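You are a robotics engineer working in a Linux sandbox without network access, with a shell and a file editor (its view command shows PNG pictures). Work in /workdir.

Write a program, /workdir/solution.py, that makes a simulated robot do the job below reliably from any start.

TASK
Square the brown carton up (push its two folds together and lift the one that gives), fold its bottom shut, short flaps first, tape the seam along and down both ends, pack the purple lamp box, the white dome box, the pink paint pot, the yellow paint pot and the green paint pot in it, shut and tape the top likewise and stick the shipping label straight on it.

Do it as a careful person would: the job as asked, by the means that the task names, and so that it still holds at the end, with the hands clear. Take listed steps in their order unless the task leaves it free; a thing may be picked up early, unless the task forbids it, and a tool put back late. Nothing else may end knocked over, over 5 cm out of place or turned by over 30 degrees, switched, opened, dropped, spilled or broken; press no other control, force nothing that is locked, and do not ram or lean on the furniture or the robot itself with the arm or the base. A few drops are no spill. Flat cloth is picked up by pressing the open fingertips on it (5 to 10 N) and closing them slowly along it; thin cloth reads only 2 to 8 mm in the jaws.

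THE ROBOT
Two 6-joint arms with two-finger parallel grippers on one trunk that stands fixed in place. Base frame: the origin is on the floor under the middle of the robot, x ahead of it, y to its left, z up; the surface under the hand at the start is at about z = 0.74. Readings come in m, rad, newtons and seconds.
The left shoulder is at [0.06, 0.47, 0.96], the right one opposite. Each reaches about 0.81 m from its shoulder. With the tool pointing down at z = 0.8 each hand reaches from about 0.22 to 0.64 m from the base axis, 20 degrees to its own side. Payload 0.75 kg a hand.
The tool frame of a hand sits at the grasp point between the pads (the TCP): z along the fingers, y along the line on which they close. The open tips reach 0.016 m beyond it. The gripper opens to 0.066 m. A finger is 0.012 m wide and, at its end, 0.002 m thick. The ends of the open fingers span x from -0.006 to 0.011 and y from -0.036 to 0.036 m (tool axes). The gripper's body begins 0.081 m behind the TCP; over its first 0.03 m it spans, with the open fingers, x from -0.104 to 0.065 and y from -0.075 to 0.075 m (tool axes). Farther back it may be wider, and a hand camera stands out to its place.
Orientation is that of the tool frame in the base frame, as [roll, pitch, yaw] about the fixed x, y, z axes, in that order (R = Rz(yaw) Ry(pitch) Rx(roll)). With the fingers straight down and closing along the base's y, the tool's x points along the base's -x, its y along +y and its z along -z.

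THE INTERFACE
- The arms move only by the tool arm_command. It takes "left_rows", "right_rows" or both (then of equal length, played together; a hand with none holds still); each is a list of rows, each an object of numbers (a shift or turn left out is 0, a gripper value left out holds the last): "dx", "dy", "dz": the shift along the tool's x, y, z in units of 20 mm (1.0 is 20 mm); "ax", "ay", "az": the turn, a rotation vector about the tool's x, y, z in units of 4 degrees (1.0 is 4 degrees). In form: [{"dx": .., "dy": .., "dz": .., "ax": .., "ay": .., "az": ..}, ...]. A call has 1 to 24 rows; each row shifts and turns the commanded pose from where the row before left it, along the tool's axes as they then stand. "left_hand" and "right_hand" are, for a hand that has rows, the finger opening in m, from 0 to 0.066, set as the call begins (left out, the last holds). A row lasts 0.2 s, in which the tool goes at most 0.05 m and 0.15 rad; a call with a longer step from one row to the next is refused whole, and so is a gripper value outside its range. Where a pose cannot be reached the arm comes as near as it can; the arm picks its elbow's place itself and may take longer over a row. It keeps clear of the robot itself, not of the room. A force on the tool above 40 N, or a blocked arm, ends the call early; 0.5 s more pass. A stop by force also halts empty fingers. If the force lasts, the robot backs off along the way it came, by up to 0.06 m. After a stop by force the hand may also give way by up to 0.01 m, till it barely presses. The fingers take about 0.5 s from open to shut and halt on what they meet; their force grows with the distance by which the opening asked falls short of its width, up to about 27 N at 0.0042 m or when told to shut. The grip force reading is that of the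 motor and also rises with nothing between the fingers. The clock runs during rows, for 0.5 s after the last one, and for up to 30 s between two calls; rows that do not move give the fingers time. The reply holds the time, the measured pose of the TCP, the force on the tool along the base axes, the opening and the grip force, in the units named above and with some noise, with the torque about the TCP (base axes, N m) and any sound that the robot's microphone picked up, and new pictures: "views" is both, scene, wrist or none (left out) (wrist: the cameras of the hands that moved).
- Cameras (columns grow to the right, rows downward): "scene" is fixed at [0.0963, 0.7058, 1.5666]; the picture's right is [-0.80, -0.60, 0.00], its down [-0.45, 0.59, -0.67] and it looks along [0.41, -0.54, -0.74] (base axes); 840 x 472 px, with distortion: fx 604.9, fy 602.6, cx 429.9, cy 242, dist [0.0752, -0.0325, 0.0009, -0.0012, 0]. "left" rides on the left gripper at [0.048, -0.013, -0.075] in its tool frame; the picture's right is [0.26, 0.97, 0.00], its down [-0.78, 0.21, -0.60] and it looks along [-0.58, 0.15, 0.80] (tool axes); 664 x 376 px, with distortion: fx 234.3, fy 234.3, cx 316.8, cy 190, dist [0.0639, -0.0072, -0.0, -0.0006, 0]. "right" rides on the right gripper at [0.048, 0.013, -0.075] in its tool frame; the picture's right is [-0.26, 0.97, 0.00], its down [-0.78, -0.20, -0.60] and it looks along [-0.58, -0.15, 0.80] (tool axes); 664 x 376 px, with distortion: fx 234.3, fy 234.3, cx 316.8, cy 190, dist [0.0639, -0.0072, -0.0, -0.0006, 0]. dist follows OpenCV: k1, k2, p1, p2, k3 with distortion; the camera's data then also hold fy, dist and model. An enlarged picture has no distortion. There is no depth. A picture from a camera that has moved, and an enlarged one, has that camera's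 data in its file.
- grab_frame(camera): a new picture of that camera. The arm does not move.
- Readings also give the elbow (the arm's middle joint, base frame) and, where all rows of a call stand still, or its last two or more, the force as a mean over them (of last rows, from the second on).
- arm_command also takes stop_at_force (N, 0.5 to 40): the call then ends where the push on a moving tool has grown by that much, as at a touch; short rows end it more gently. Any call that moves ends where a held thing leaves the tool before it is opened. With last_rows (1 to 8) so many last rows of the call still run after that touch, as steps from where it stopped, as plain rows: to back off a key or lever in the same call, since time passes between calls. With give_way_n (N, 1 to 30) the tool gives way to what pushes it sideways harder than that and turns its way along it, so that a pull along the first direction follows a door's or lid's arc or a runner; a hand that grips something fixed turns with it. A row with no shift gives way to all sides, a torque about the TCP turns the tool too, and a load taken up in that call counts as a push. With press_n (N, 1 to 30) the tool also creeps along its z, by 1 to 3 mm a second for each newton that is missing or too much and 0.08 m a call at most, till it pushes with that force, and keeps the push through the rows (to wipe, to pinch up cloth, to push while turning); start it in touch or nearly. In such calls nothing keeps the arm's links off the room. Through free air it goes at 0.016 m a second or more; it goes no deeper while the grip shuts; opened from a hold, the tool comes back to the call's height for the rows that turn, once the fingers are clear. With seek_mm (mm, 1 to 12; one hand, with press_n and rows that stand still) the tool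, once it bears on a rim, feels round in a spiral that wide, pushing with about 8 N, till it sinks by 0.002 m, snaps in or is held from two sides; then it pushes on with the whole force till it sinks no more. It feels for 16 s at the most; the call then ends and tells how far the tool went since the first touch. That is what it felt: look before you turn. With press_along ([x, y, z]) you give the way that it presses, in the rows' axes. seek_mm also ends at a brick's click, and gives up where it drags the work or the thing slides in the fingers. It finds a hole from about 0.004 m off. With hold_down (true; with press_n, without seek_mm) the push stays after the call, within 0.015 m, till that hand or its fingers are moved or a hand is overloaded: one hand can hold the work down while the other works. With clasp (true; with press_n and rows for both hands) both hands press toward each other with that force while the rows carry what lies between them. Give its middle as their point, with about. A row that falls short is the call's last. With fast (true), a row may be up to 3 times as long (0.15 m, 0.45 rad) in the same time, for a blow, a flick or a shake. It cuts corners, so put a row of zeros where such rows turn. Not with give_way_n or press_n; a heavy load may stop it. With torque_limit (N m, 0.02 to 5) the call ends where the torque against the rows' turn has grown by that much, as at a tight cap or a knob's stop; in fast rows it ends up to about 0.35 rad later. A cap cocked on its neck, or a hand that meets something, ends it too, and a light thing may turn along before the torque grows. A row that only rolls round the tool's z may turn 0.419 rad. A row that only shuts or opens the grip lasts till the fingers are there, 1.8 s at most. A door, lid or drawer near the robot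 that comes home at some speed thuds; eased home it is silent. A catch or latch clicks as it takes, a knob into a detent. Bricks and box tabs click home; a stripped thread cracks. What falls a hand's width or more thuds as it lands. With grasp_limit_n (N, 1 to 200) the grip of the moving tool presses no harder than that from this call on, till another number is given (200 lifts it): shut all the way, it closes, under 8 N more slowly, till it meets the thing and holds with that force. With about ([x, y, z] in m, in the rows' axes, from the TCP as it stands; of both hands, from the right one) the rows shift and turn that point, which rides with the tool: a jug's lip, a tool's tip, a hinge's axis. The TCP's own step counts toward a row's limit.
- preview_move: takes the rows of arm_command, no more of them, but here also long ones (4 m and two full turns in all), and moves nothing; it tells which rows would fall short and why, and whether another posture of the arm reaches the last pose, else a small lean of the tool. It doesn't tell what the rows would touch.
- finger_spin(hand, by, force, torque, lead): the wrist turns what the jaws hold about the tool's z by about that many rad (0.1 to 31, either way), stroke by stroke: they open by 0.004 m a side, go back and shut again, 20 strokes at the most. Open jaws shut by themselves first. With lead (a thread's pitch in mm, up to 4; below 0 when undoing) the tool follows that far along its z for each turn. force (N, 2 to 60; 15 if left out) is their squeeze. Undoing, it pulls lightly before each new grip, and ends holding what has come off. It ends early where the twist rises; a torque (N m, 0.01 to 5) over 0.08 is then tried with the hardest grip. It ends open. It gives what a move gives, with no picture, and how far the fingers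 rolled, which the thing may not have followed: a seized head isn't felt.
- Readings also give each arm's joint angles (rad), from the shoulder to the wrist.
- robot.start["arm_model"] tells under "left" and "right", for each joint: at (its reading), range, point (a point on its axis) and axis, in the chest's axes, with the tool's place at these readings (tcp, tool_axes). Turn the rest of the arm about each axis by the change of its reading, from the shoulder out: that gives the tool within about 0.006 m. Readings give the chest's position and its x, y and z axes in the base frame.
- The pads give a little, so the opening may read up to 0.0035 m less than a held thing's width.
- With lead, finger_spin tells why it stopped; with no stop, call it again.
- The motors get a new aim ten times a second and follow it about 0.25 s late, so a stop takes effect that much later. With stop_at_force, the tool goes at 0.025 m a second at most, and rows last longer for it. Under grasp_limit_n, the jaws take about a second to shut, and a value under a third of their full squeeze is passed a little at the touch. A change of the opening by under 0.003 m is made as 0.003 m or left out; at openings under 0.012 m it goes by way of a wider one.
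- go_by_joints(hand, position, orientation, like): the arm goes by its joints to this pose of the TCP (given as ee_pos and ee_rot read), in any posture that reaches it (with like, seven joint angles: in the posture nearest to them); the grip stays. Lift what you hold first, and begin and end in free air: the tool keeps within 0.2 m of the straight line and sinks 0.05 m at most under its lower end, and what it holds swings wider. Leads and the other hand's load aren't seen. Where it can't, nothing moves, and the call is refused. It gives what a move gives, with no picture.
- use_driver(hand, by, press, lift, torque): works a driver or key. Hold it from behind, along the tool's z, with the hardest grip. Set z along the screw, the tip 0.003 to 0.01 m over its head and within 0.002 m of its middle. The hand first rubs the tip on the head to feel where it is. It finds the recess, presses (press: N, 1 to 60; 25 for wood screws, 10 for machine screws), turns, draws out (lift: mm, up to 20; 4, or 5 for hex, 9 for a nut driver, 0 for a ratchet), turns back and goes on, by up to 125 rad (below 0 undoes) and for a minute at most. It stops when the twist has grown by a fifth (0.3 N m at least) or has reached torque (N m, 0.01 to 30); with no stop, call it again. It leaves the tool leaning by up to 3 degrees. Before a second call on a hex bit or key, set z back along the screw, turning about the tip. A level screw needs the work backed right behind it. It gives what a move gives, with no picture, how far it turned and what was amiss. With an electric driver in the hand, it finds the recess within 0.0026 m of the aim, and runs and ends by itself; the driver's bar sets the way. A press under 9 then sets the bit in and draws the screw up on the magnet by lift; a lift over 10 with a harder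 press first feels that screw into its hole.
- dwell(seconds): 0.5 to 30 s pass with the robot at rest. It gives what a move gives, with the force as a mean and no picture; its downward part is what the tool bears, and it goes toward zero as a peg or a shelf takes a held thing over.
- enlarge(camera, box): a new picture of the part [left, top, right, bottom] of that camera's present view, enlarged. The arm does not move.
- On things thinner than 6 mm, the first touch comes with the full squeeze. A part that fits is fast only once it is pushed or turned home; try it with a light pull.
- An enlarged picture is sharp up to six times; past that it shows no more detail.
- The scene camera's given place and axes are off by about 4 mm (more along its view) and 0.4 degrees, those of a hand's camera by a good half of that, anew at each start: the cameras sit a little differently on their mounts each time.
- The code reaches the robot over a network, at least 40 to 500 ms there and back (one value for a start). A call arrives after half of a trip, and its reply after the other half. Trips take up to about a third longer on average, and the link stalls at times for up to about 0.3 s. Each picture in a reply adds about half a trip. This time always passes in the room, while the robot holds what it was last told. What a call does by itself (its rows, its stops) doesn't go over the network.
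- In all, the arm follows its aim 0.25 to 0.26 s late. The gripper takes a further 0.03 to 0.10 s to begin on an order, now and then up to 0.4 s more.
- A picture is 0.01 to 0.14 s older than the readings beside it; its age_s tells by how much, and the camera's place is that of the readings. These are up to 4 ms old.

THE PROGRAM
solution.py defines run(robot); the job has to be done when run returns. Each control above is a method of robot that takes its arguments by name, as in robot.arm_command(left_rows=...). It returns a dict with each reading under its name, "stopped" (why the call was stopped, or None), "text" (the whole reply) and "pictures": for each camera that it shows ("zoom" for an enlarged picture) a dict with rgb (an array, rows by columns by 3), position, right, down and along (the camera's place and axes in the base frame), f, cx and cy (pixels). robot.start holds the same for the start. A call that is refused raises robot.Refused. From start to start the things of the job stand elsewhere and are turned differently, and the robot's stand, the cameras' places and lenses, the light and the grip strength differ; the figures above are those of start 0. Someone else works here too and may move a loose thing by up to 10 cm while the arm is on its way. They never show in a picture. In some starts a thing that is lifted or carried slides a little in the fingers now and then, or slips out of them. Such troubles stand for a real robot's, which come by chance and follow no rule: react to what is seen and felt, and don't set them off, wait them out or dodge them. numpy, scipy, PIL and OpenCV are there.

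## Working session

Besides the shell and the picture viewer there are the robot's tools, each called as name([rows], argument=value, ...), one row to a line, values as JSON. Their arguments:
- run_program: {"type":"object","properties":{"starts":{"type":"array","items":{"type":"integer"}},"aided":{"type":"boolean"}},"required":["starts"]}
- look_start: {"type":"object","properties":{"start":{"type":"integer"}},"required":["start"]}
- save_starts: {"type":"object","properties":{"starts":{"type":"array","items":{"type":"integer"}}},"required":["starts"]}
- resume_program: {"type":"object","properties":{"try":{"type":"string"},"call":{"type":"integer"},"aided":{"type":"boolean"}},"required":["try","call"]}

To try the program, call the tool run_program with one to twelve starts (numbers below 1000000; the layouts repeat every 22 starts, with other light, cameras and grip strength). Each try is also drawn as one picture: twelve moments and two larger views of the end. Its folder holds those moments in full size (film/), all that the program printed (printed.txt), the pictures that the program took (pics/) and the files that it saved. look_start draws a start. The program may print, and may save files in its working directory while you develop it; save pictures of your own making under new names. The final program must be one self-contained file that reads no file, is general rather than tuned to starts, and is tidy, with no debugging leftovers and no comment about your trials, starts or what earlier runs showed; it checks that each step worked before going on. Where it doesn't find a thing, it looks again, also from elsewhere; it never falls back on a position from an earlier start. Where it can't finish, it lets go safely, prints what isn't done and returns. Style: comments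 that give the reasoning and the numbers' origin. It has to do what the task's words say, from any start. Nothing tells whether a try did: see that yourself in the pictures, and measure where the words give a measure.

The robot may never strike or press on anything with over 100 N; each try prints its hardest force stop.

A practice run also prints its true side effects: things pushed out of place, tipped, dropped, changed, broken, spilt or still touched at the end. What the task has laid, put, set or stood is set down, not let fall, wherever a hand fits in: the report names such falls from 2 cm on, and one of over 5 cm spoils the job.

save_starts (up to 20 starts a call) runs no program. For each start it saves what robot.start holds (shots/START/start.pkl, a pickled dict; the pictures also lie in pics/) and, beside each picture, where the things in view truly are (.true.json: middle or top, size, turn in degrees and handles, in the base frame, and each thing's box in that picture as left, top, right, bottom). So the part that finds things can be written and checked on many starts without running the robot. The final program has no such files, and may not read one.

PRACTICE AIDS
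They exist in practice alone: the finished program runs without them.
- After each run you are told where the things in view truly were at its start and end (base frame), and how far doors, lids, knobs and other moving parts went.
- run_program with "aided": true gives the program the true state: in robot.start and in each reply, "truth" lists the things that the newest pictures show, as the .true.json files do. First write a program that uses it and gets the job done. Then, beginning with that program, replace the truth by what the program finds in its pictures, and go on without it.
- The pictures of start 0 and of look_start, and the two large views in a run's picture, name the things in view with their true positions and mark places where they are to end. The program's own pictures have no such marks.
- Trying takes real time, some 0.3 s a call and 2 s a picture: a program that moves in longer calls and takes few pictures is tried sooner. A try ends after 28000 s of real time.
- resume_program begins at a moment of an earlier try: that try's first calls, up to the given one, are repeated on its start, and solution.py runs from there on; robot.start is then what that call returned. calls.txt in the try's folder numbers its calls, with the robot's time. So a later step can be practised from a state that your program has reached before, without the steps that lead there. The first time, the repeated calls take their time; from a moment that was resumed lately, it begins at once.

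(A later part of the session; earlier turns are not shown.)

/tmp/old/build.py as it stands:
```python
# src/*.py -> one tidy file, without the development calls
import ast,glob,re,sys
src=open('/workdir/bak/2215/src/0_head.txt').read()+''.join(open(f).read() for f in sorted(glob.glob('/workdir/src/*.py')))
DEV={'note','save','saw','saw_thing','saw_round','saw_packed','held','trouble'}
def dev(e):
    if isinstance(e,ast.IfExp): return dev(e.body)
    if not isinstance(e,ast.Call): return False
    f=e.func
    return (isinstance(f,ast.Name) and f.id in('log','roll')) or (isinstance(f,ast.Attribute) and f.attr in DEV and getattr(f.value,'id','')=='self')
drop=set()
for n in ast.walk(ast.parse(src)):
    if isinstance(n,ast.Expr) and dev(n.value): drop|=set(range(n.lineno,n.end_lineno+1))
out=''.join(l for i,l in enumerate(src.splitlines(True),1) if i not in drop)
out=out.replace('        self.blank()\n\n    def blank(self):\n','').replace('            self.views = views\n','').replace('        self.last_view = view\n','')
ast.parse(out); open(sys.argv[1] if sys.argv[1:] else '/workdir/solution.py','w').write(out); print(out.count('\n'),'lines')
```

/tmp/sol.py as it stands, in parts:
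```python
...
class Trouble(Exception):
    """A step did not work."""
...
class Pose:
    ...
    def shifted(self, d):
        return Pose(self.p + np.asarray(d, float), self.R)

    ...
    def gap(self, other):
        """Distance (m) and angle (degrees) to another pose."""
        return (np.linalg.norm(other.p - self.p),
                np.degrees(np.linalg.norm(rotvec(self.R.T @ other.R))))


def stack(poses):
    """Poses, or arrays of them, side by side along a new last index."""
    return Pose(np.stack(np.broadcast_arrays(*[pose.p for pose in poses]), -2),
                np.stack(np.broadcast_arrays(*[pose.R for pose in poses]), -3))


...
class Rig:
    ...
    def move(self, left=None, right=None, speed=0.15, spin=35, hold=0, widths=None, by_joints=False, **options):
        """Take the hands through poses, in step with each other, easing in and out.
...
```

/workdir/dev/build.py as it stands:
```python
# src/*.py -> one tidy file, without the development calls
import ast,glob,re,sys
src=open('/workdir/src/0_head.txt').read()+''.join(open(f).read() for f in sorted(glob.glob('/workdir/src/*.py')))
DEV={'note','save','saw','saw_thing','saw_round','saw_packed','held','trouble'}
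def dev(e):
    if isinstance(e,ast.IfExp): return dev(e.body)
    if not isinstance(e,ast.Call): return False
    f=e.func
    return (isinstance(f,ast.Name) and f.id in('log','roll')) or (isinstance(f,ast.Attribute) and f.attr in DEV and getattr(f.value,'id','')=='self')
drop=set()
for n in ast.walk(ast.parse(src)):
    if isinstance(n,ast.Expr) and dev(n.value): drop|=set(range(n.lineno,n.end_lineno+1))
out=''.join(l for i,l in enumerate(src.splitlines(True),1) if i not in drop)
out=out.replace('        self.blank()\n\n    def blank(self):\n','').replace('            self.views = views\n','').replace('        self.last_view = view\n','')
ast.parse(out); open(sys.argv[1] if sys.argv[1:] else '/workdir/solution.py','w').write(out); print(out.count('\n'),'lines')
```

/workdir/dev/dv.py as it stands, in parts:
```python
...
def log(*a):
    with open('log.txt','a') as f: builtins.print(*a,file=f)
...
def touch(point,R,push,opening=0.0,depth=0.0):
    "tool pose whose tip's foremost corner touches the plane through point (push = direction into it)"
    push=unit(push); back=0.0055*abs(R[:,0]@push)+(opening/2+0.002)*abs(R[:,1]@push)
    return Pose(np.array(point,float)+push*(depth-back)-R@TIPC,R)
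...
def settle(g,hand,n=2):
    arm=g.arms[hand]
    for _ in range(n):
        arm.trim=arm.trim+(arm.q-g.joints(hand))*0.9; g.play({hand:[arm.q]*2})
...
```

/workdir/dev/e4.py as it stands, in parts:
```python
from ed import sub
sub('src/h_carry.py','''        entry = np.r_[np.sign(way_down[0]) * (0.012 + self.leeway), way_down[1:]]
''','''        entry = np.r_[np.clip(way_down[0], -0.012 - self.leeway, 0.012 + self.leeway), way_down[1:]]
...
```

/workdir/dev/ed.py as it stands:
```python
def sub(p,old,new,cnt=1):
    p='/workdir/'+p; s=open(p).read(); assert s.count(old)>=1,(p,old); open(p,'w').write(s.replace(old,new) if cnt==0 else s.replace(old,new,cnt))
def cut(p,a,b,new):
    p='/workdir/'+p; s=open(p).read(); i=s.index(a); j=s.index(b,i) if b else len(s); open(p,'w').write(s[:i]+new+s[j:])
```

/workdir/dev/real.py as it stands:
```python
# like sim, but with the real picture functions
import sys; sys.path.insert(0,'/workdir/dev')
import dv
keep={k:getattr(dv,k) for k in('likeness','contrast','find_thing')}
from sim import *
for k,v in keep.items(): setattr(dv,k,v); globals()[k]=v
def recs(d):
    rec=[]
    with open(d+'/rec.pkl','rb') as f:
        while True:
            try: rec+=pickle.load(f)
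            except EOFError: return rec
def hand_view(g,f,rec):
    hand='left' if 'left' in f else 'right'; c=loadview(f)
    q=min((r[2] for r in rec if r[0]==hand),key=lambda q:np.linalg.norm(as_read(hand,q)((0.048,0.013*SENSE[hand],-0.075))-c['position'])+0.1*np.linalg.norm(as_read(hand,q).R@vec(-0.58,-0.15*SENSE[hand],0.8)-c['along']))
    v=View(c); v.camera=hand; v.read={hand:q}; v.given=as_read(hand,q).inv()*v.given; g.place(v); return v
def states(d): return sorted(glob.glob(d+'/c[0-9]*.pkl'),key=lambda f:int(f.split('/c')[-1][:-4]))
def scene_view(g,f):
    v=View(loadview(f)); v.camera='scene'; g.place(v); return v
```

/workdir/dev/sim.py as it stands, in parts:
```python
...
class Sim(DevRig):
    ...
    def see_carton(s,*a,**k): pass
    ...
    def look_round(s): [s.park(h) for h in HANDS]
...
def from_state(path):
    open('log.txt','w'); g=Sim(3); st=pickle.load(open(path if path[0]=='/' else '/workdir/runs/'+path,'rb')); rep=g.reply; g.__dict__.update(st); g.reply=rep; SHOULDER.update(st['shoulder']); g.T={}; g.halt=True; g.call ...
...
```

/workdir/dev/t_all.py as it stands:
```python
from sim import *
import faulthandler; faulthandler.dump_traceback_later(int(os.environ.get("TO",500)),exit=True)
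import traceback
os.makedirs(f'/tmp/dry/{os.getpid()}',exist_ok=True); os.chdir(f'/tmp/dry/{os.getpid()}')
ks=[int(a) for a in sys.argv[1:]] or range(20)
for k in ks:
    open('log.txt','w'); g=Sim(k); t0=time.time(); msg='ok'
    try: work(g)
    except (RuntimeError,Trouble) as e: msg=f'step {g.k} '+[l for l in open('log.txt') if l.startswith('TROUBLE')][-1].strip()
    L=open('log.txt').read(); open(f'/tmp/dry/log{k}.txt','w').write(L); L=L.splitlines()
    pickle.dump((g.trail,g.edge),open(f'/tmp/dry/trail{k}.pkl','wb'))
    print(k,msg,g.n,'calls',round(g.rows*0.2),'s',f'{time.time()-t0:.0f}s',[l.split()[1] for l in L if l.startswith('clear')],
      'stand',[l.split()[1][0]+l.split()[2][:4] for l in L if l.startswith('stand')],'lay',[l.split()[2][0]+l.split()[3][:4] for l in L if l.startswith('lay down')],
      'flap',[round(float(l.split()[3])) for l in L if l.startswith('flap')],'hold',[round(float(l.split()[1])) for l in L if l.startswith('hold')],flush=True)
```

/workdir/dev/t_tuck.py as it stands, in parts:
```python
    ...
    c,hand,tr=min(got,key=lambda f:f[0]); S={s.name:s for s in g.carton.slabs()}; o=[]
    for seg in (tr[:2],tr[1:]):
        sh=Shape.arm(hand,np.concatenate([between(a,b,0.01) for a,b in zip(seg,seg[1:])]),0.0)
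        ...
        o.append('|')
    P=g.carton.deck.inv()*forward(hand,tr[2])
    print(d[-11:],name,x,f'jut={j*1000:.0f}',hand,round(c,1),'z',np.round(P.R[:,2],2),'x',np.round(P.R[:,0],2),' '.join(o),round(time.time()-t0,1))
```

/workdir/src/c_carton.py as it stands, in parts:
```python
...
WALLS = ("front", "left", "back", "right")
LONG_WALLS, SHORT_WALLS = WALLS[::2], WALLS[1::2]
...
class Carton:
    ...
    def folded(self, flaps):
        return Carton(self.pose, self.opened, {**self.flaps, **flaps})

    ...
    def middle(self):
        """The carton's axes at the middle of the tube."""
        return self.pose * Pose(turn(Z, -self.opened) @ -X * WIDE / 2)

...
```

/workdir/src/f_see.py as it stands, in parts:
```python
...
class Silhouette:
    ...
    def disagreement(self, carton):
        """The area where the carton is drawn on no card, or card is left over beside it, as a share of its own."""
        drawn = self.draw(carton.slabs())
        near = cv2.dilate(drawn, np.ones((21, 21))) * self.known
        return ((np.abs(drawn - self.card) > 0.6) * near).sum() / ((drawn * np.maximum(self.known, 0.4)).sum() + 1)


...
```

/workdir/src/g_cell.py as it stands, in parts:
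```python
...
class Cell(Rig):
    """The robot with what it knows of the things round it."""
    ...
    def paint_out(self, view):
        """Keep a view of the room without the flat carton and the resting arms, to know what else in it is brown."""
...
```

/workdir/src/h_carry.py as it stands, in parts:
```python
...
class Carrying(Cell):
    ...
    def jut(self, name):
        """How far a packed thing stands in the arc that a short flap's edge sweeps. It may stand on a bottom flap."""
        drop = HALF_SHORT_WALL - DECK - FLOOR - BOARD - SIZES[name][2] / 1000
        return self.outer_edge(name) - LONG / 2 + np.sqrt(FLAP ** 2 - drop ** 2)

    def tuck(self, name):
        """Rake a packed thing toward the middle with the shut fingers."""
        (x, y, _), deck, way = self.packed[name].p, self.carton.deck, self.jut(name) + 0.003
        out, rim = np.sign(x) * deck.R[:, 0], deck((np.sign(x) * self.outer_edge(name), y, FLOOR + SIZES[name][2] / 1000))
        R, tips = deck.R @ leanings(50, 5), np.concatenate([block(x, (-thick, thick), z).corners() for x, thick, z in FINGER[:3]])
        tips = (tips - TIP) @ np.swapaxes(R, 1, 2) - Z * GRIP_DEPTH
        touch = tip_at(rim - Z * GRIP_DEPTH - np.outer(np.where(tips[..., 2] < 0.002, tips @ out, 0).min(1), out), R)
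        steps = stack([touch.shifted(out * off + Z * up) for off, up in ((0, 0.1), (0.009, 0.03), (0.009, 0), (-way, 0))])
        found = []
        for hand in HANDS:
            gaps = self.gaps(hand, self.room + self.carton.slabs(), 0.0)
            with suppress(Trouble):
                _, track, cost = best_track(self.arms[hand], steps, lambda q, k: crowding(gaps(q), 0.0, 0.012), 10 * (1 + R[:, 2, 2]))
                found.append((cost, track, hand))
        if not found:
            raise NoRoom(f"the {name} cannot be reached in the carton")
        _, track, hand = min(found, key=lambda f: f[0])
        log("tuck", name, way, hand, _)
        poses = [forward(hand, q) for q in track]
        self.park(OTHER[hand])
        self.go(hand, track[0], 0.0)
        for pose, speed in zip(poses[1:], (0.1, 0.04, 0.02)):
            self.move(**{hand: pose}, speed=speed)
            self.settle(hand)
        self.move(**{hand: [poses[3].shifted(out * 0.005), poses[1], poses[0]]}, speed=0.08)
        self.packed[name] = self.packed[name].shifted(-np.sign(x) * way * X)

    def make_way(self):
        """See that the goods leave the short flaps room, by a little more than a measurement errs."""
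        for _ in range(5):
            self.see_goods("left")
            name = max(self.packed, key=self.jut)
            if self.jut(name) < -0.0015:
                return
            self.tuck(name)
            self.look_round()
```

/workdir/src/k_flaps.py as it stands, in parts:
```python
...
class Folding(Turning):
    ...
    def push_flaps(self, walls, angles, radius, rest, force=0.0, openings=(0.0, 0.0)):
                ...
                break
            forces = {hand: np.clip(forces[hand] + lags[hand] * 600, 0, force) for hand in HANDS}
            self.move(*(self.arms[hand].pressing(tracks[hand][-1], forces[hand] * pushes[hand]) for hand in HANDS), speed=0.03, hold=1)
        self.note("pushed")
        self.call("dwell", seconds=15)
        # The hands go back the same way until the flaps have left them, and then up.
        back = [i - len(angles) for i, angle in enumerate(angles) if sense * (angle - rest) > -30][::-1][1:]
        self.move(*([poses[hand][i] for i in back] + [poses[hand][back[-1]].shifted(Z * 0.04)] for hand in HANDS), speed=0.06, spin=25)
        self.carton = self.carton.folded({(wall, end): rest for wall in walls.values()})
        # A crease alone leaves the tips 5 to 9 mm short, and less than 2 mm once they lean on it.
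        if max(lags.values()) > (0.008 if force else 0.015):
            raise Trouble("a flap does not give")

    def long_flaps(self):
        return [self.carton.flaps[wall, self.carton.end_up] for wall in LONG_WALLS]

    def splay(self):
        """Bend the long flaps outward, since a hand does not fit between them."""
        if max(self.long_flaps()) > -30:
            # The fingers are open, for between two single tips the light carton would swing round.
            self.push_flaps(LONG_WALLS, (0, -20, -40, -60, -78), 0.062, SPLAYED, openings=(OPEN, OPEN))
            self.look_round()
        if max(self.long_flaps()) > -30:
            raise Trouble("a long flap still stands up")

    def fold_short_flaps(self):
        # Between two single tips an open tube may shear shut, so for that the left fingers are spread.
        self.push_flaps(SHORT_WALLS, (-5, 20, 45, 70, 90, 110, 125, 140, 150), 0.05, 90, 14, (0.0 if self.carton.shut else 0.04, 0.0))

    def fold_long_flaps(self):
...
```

```bash
cd /workdir/dev && cat > e5.py <<'E'
from ed import sub
sub('src/h_carry.py','''        steps = stack([touch.shifted(out * off + Z * up) for off, up in ((0, 0.1), (0.009, 0.03), (0.009, 0), (-way, 0))])
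''','''        # As in packing, the hand passes the short flap's edge nearer the middle and only then moves out.
        inner = self.leeway - 0.006
        steps = stack([touch.shifted(out * off + Z * up) for off, up in ((inner, 0.1), (inner, 0.028), (0.009, 0.028), (0.009, 0), (-way, 0))])
''')
sub('src/h_carry.py','''        for pose, speed in zip(poses[1:], (0.1, 0.04, 0.02)):
            self.move(**{hand: pose}, speed=speed)
            self.settle(hand)
        self.move(**{hand: [poses[3].shifted(out * 0.005), poses[1], poses[0]]}, speed=0.08)
''','''        for leg, speed in (poses[1:3], 0.1), (poses[3], 0.04), (poses[4], 0.02):
            self.move(**{hand: leg}, speed=speed)
            self.settle(hand)
        self.move(**{hand: [poses[4].shifted(out * 0.005), poses[2], poses[0]]}, speed=0.08)
''')
sub('src/h_carry.py','''            if self.jut(name) < -0.0015:
''','''            if self.jut(name) < 0.001 * self.tries - 0.0015:
''')
sub('src/k_flaps.py','''        self.carton = self.carton.folded({(wall, end): rest for wall in walls.values()})
        # A crease alone leaves the tips 5 to 9 mm short, and less than 2 mm once they lean on it.
        if max(lags.values()) > (0.008 if force else 0.015):
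            raise Trouble("a flap does not give")

    def long_flaps(self):
        return [self.carton.flaps[wall, self.carton.end_up] for wall in LONG_WALLS]
''','''        self.carton = self.carton.folded({(wall, end): rest for wall in walls.values()})
        # A crease alone leaves the tips 5 to 9 mm short, and less than 2 mm once they lean on it.
        if max(lags.values()) > (0.008 if force else 0.015):
            raise Trouble("a flap does not give")

    def upper_flaps(self, walls=LONG_WALLS):
        return [self.carton.flaps[wall, self.carton.end_up] for wall in walls]
''')
sub('src/k_flaps.py','''0.05, 90, 14, (0.0 if self.carton.shut else 0.04, 0.0))
''','''0.05, 88, 14, (0.0 if self.carton.shut else 0.04, 0.0))
        self.look_round()
        if min(self.upper_flaps(SHORT_WALLS)) < 40:
            raise Trouble("a short flap still stands up")
        self.carton = self.carton.folded({(wall, self.carton.end_up): 90 for wall in SHORT_WALLS})
''')
E
PYTHONPATH=. python e5.py; sed -i 's/self\.long_flaps()/self.upper_flaps()/g' ../src/*.py; grep -n "long_flaps\|upper_flaps" ../src/*.py dv.py | cut -c1-150
sed -i 's/for seg in (tr\[:2\],tr\[1:\])/for seg in (tr[:2],tr[1:])/; s/forward(hand,tr\[2\])/forward(hand,tr[3])/' t_tuck.py
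(python t_tuck.py 0 > /tmp/a0.txt & python t_tuck.py 1 > /tmp/a1.txt; wait); cat /tmp/a0.txt /tmp/a1.txt
cat > t_short.py <<'E'
from real import *
part=int(sys.argv[1])
dirs=[d for d in sorted(glob.glob('/workdir/runs/099_*')+glob.glob('/workdir/runs/100_*')+glob.glob('/workdir/runs/102_*')) if glob.glob(d+'/see*.pkl')]
for d in dirs[part::2]:
    L=[l for l in open(d+'/log.txt') if l.startswith(('SAVED fold_long_flaps','SAVED fold_short_flaps')) and l.split()[1].endswith('_0')]
    if not L: continue
    S=states(d); g=from_state(S[0]); g.carton=pickle.load(open(sorted(glob.glob(d+'/see*.pkl'))[0],'rb'))[1]; g.paint_out(g.backdrop); B=g.backdrop; out=''
    for l in L:
        N=int(l.split()[-1]); f=[f for f in sorted(glob.glob(d+'/see*.pkl')) if int(f[-7:-4])<=N][-1]
        (v,),c0,free,c,T,n,(s,)=pickle.load(open(f,'rb')); g=from_state(d+f'/c{N}.pkl'); g.backdrop=B
        g.carton=c0.folded({(w,c0.end_up):88 for w in SHORT_WALLS}); g.look=lambda *a,**k:v; g.saw=lambda v,s,c:setattr(g,'last',(s,c))
        try: Cell.see_carton(g)
        except Trouble: out+=' BAD'
        s2,c2=g.last
        out+=f" | {'UP' if 'short' in l else 'down'} {c0.end_up} {[round(c2.flaps[w,c2.end_up]) for w in WALLS]} m={c2.middle.gap(c.middle)[0]*1000:.0f} d={s2.disagreement(c2):.3f}"
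    print(d[-11:],out)
E
(python t_short.py 0 > /tmp/a0.txt & python t_short.py 1 > /tmp/a1.txt; wait); cat /tmp/a0.txt /tmp/a1.txt
```

```text
../src/k_flaps.py:69:    def upper_flaps(self, walls=LONG_WALLS):
../src/k_flaps.py:74:        if max(self.upper_flaps()) > -30:
../src/k_flaps.py:78:        if max(self.upper_flaps()) > -30:
../src/k_flaps.py:85:        if min(self.upper_flaps(SHORT_WALLS)) < 40:
../src/k_flaps.py:89:    def fold_long_flaps(self):
../src/k_flaps.py:90:        splayed = min(self.upper_flaps())
../src/l_tape.py:270:        if min(self.upper_flaps()) < 63:
../src/p_job.py:71:            return [(f"fold the short {end} flaps", self.fold_short_flaps), (f"fold the long {end} flaps", self.fold_long_flaps),
099_start37 green 0.028 jut=1 left 2.3 z [ 0.26  0.26 -0.93] x [ 0.97 -0.03  0.26] l1:10=24 r1:8=27 f1:7=29 b1:7=33 | l1:10=9 r1:8=27 f1:7=21 b1:7=14 | 2.0
099_start37 green 0.04 jut=13 right 3.8 z [ 0.49  0.25 -0.83] x [ 0.85 -0.31  0.41] l1:10=26 r1:8=19 f1:7=26 b1:8=18 | l1:10=11 r1:8=9 f1:7=18 b1:7=9 | 1.8
099_start37 yellow 0.03 jut=3 right 1.2 z [ 0.34 -0.09 -0.94] x [0.94 0.02 0.34] l1:10=29 r1:8=19 f1:7=31 b1:7=25 | l1:10=15 r1:8=19 f1:7=12 b1:7=11 | 1.5
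099_start37 dome 0.034 jut=11 right 2.6 z [ 0.41 -0.41 -0.82] x [0.91 0.09 0.41] l1:10=24 r1:8=21 f1:20=19 b1:7=31 | l1:10=9 r1:8=13 f1:7=9 b1:7=23 | 1.9
099_start37 pink -0.03 jut=3 left 3.1 z [-0.48  0.4  -0.78] x [ 0.12 -0.85 -0.51] l1:4=34 r1:7=25 f1:10=48 b1:19=12 | l1:4=12 r1:7=10 f1:10=36 b1:23=10 | 1.7
099_start37 pink -0.045 jut=18 left 5.5 z [-0.48  0.4  -0.78] x [-0.87 -0.34  0.36] l1:8=24 r1:10=21 f1:7=31 b1:22=12 | l1:4=8 r1:10=7 f1:7=22 b1:8=6 | 1.8
099_start37 lamp -0.045 jut=7 right 2.7 z [-0.42 -0.25 -0.87] x [-0.91  0.06  0.42] l1:8=25 r1:10=23 f1:7=29 b1:7=15 | l1:8=21 r1:10=8 f1:7=10 b1:7=8 | 1.3
100_start47 green 0.028 jut=1 right 4.5 z [ 0.42  0.17 -0.89] x [-0.49  0.87 -0.06] l1:7=23 r1:0=50 f1:8=27 b1:22=24 | l1:7=8 r1:5=49 f1:8=9 b1:10=6 | 1.7
100_start47 green 0.04 jut=13 right 10.7 z [ 0.5   0.17 -0.85] x [-0.47  0.88 -0.11] l1:7=15 r1:0=50 f1:8=26 b1:10=22 | l1:7=0 r1:5=35 f1:8=8 b1:10=3 | 1.6
100_start47 yellow 0.03 jut=3 right 2.0 z [ 0.34 -0.17 -0.92] x [0.69 0.72 0.12] l1:7=23 r1:8=35 f1:8=32 b1:7=18 | l1:7=8 r1:8=34 f1:8=14 b1:7=10 | 1.4
100_start47 dome 0.034 jut=11 right 2.8 z [ 0.41 -0.41 -0.82] x [0.91 0.09 0.41] l1:10=24 r1:8=21 f1:24=22 b1:7=28 | l1:10=9 r1:8=13 f1:7=10 b1:7=21 | 1.6
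100_start47 pink -0.03 jut=3 left 5.7 z [-0.48  0.4  -0.78] x [ 0.12 -0.85 -0.51] l1:4=29 r1:7=25 f1:10=50 b1:19=11 | l1:4=6 r1:7=10 f1:10=37 b1:23=10 | 1.4
100_start47 pink -0.045 the pink cannot be reached in the carton
100_start47 lamp -0.045 jut=7 right 3.4 z [-0.56 -0.32 -0.76] x [ 0.11  0.88 -0.46] l1:4=30 r1:7=24 f1:8=36 b1:10=20 | l1:5=16 r1:7=9 f1:8=17 b1:10=12 | 1.9
100_start54 green 0.028 jut=1 left 8.6 z [ 0.17  0.34 -0.92] x [ 0.98 -0.03  0.17] l1:10=16 r1:8=38 f1:7=24 b1:21=36 | l1:10=1 r1:8=38 f1:7=14 b1:7=24 | 1.6
100_start54 green 0.04 the green cannot be reached in the carton
100_start54 yellow 0.03 jut=3 right 2.5 z [ 0.34 -0.17 -0.92] x [0.69 0.72 0.12] l1:7=23 r1:8=35 f1:8=35 b1:7=20 | l1:7=8 r1:8=34 f1:8=15 b1:7=12 | 1.5
100_start54 dome 0.034 jut=11 right 3.3 z [ 0.41 -0.41 -0.82] x [0.91 0.09 0.41] l1:10=24 r1:8=21 f1:24=20 b1:7=30 | l1:10=9 r1:8=13 f1:7=11 b1:7=22 | 1.5
100_start54 pink -0.03 the pink cannot be reached in the carton
100_start54 pink -0.045 the pink cannot be reached in the carton
100_start54 lamp -0.045 jut=9 right 3.8 z [-0.48 -0.4  -0.78] x [-0.69  0.72  0.06] l1:8=33 r1:10=23 f1:8=32 b1:7=9 | l1:5=22 r1:10=8 f1:8=13 b1:7=9 | 1.8
100_start49 green 0.028 jut=1 right 2.0 z [ 0.34  0.25 -0.91] x [ 0.94 -0.04  0.34] l1:10=28 r1:8=20 f1:7=29 b1:23=29 | l1:10=13 r1:8=20 f1:7=21 b1:7=11 | 1.8
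100_start49 green 0.04 jut=13 right 3.2 z [ 0.49  0.25 -0.83] x [ 0.85 -0.31  0.41] l1:10=26 r1:8=19 f1:7=27 b1:8=17 | l1:10=11 r1:8=9 f1:7=19 b1:7=9 | 1.9
100_start49 yellow 0.03 jut=3 right 1.0 z [ 0.34 -0.09 -0.94] x [0.94 0.02 0.34] l1:10=29 r1:8=19 f1:7=26 b1:7=26 | l1:10=15 r1:8=19 f1:7=11 b1:7=11 | 1.5
100_start49 dome 0.034 jut=10 right 2.8 z [ 0.4  -0.48 -0.78] x [0.91 0.11 0.4 ] l1:10=23 r1:8=21 f1:16=21 b1:7=22 | l1:10=9 r1:8=14 f1:7=14 b1:7=16 | 1.8
100_start49 pink -0.03 jut=3 left 2.8 z [-0.41  0.41 -0.82] x [-0.91 -0.09  0.41] l1:8=13 r1:10=31 f1:7=28 b1:24=21 | l1:8=13 r1:10=17 f1:7=20 b1:7=12 | 1.8
100_start49 pink -0.045 jut=18 left 5.6 z [-0.48  0.4  -0.78] x [-0.87 -0.34  0.36] l1:8=24 r1:10=21 f1:7=27 b1:22=16 | l1:4=6 r1:10=7 f1:7=16 b1:8=10 | 1.7
100_start49 lamp -0.045 jut=8 right 3.0 z [-0.48 -0.4  -0.78] x [-0.69  0.72  0.06] l1:8=32 r1:10=24 f1:8=25 b1:7=11 | l1:5=22 r1:10=9 f1:8=9 b1:7=11 | 1.8
099_start37  | UP -1 [0, 114, 0, 1] m=1 d=0.007 | down -1 [0, 89, 0, 89] m=2 d=0.009 | UP 1 [8, 88, -42, 4] m=5 d=0.027 | down 1 [-42, 88, -42, 88] m=1 d=0.008
099_start41  | UP -1 [0, 91, 0, 0] m=1 d=0.024 | down -1 [0, 88, 0, 88] m=0 d=0.022 | UP 1 [7, 88, -42, 22] m=3 d=0.027 | down 1 [-42, 88, -42, 88] m=1 d=0.011
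099_start46  | UP -1 [0, 2, 1, 88] m=1 d=0.010 | down -1 [0, 88, 0, 88] m=0 d=0.017 | UP 1 [-42, 4, -42, 88] m=2 d=0.013 | down 1 [-42, 89, -42, 88] m=0 d=0.014
100_start43  | UP -1 [3, 88, 1, 6] m=5 d=0.012 | down -1 [0, 88, 0, 88] m=2 d=0.010 | UP 1 [-42, 88, -42, 3] m=3 d=0.005 | down 1 [-42, 88, -42, 88] m=3 d=0.008
100_start47  | UP -1 [0, 1, 1, 88] m=1 d=0.006 | down -1 [0, 88, 0, 88] m=0 d=0.006 | UP 1 [-42, 3, -42, 88] m=1 d=0.011 | down 1 [-42, 88, -42, 88] m=0 d=0.009
100_start49  | UP -1 [0, 88, 0, 88] m=10 d=0.034 | down -1 [0, 88, 0, 88] m=1 d=0.006 | UP 1 [-42, 88, -42, 88] m=12 d=0.075 | down 1 [-42, 88, -42, 88] m=0 d=0.005
100_start52  | UP -1 [0, 86, 0, 1] m=3 d=0.009 | down -1 [0, 89, 0, 88] m=2 d=0.010
100_start54  | UP -1 [0, 1, 0, 88] m=0 d=0.008 | down -1 [0, 88, 0, 88] m=1 d=0.003 | UP 1 [-42, 88, -42, 88] m=5 d=0.052 | down 1 [-42, 88, -42, 88] m=1 d=0.011
100_start57  | UP -1 [0, 86, 0, 1] m=0 d=0.017 | down -1 [0, 88, 0, 88] m=2 d=0.019 | UP 1 [-42, 88, -36, 8] m=2 d=0.021 | down 1 [-42, 88, -42, 88] m=1 d=0.009
102_start60  | UP -1 [0, 88, 14, 49] m=5 d=0.015
102_start80  | UP -1 [1, 1, 0, 88] m=3 d=0.006 | down -1 [0, 88, 0, 88] m=4 d=0.004 | UP 1 [-42, 2, -42, 88] m=1 d=0.012 | down 1 [-42, 88, -42, 88] m=0 d=0.008
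099_start40  | UP -1 [0, 87, 0, 1] m=0 d=0.007 | down -1 [0, 88, 0, 88] m=2 d=0.011 | UP 1 [7, 88, -42, 25] m=2 d=0.033 | down 1 [-42, 88, -42, 88] m=1 d=0.009
099_start44  | UP -1 [0, 88, 0, 88] m=7 d=0.021 | down -1 [0, 88, 0, 88] m=1 d=0.005 | UP 1 [-42, 88, -42, 88] m=4 d=0.010 | down 1 [-42, 88, -42, 88] m=7 d=0.012
099_start51  | UP -1 [0, 88, 0, 88] m=2 d=0.011 | down -1 [0, 88, 0, 88] m=1 d=0.015 | UP 1 [-42, 88, -42, 3] m=2 d=0.005 | down 1 [-42, 88, -42, 88] m=1 d=0.005
100_start45  | UP -1 [1, 1, 0, 88] m=0 d=0.003 | down -1 [0, 88, 0, 88] m=1 d=0.002 | UP 1 [-42, 8, -43, 88] m=3 d=0.013 | down 1 [-42, 88, -43, 88] m=1 d=0.012
100_start48  | UP -1 [1, 1, 0, 88] m=0 d=0.011 | down -1 [0, 88, 0, 88] m=0 d=0.012 | UP 1 [-42, 1, -42, 88] m=1 d=0.013 | down 1 [-42, 88, -42, 88] m=1 d=0.011
100_start50  | UP -1 [0, 88, 0, 79] m=1 d=0.031 | down -1 [0, 88, 0, 88] m=2 d=0.002 | UP 1 [0, 88, -42, 1] m=3 d=0.011 | down 1 [-42, 88, -42, 88] m=2 d=0.009
100_start53  | UP -1 [53, 88, 0, 4] m=2 d=0.020 | down -1 [0, 88, 0, 87] m=2 d=0.032 | UP 1 [-42, 88, -41, 3] m=3 d=0.013 | down 1 [-42, 88, -41, 89] m=1 d=0.026
100_start55  | UP -1 [0, 0, 1, 88] m=2 d=0.003 | down -1 [0, 88, 0, 88] m=2 d=0.003 | UP 1 [-42, 4, -42, 88] m=2 d=0.007 | down 1 [-42, 89, -42, 88] m=1 d=0.006
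100_start58  | UP -1 [0, 0, 1, 88] m=2 d=0.008 | down -1 [0, 90, 0, 88] m=2 d=0.003 | UP 1 [-42, 4, -42, 88] m=1 d=0.010 | down 1 [-42, 88, -42, 88] m=1 d=0.009
102_start75  | UP -1 [1, 1, 0, 88] m=0 d=0.006 | down -1 [0, 88, 0, 88] m=1 d=0.004
```

```bash
cd /workdir/dev && (python t_all.py 16 > /tmp/a0.txt 2>&1 & python t_all.py 10 > /tmp/a1.txt 2>&1; wait); cat /tmp/a0.txt /tmp/a1.txt; cd /workdir && python dev/build.py && python dev/lint.py; wc -l solution.py
```

```text
16 ok 363 calls 701 s 65s ['lamp'] stand ['l6.15', 'l0.39'] lay ['l2.48'] flap [8, 7, 1, 1, 5, 6, 1, 1, 1, 2] hold [0, 1, 0, 1, 0, 1, 0, 0, 0]
10 ok 363 calls 722 s 61s [] stand ['l6.78', 'l0.38'] lay ['l2.48'] flap [8, 8, 2, 0, 5, 7, 1, 2, 1, 3] hold [0, 1, 0, 0, 0, 1, 0, 0, 0]
2695 lines
unused globals {'run'}
attrs never read set()
methods never used set()
self attrs undefined set()
longest line 148
2695 solution.py
```

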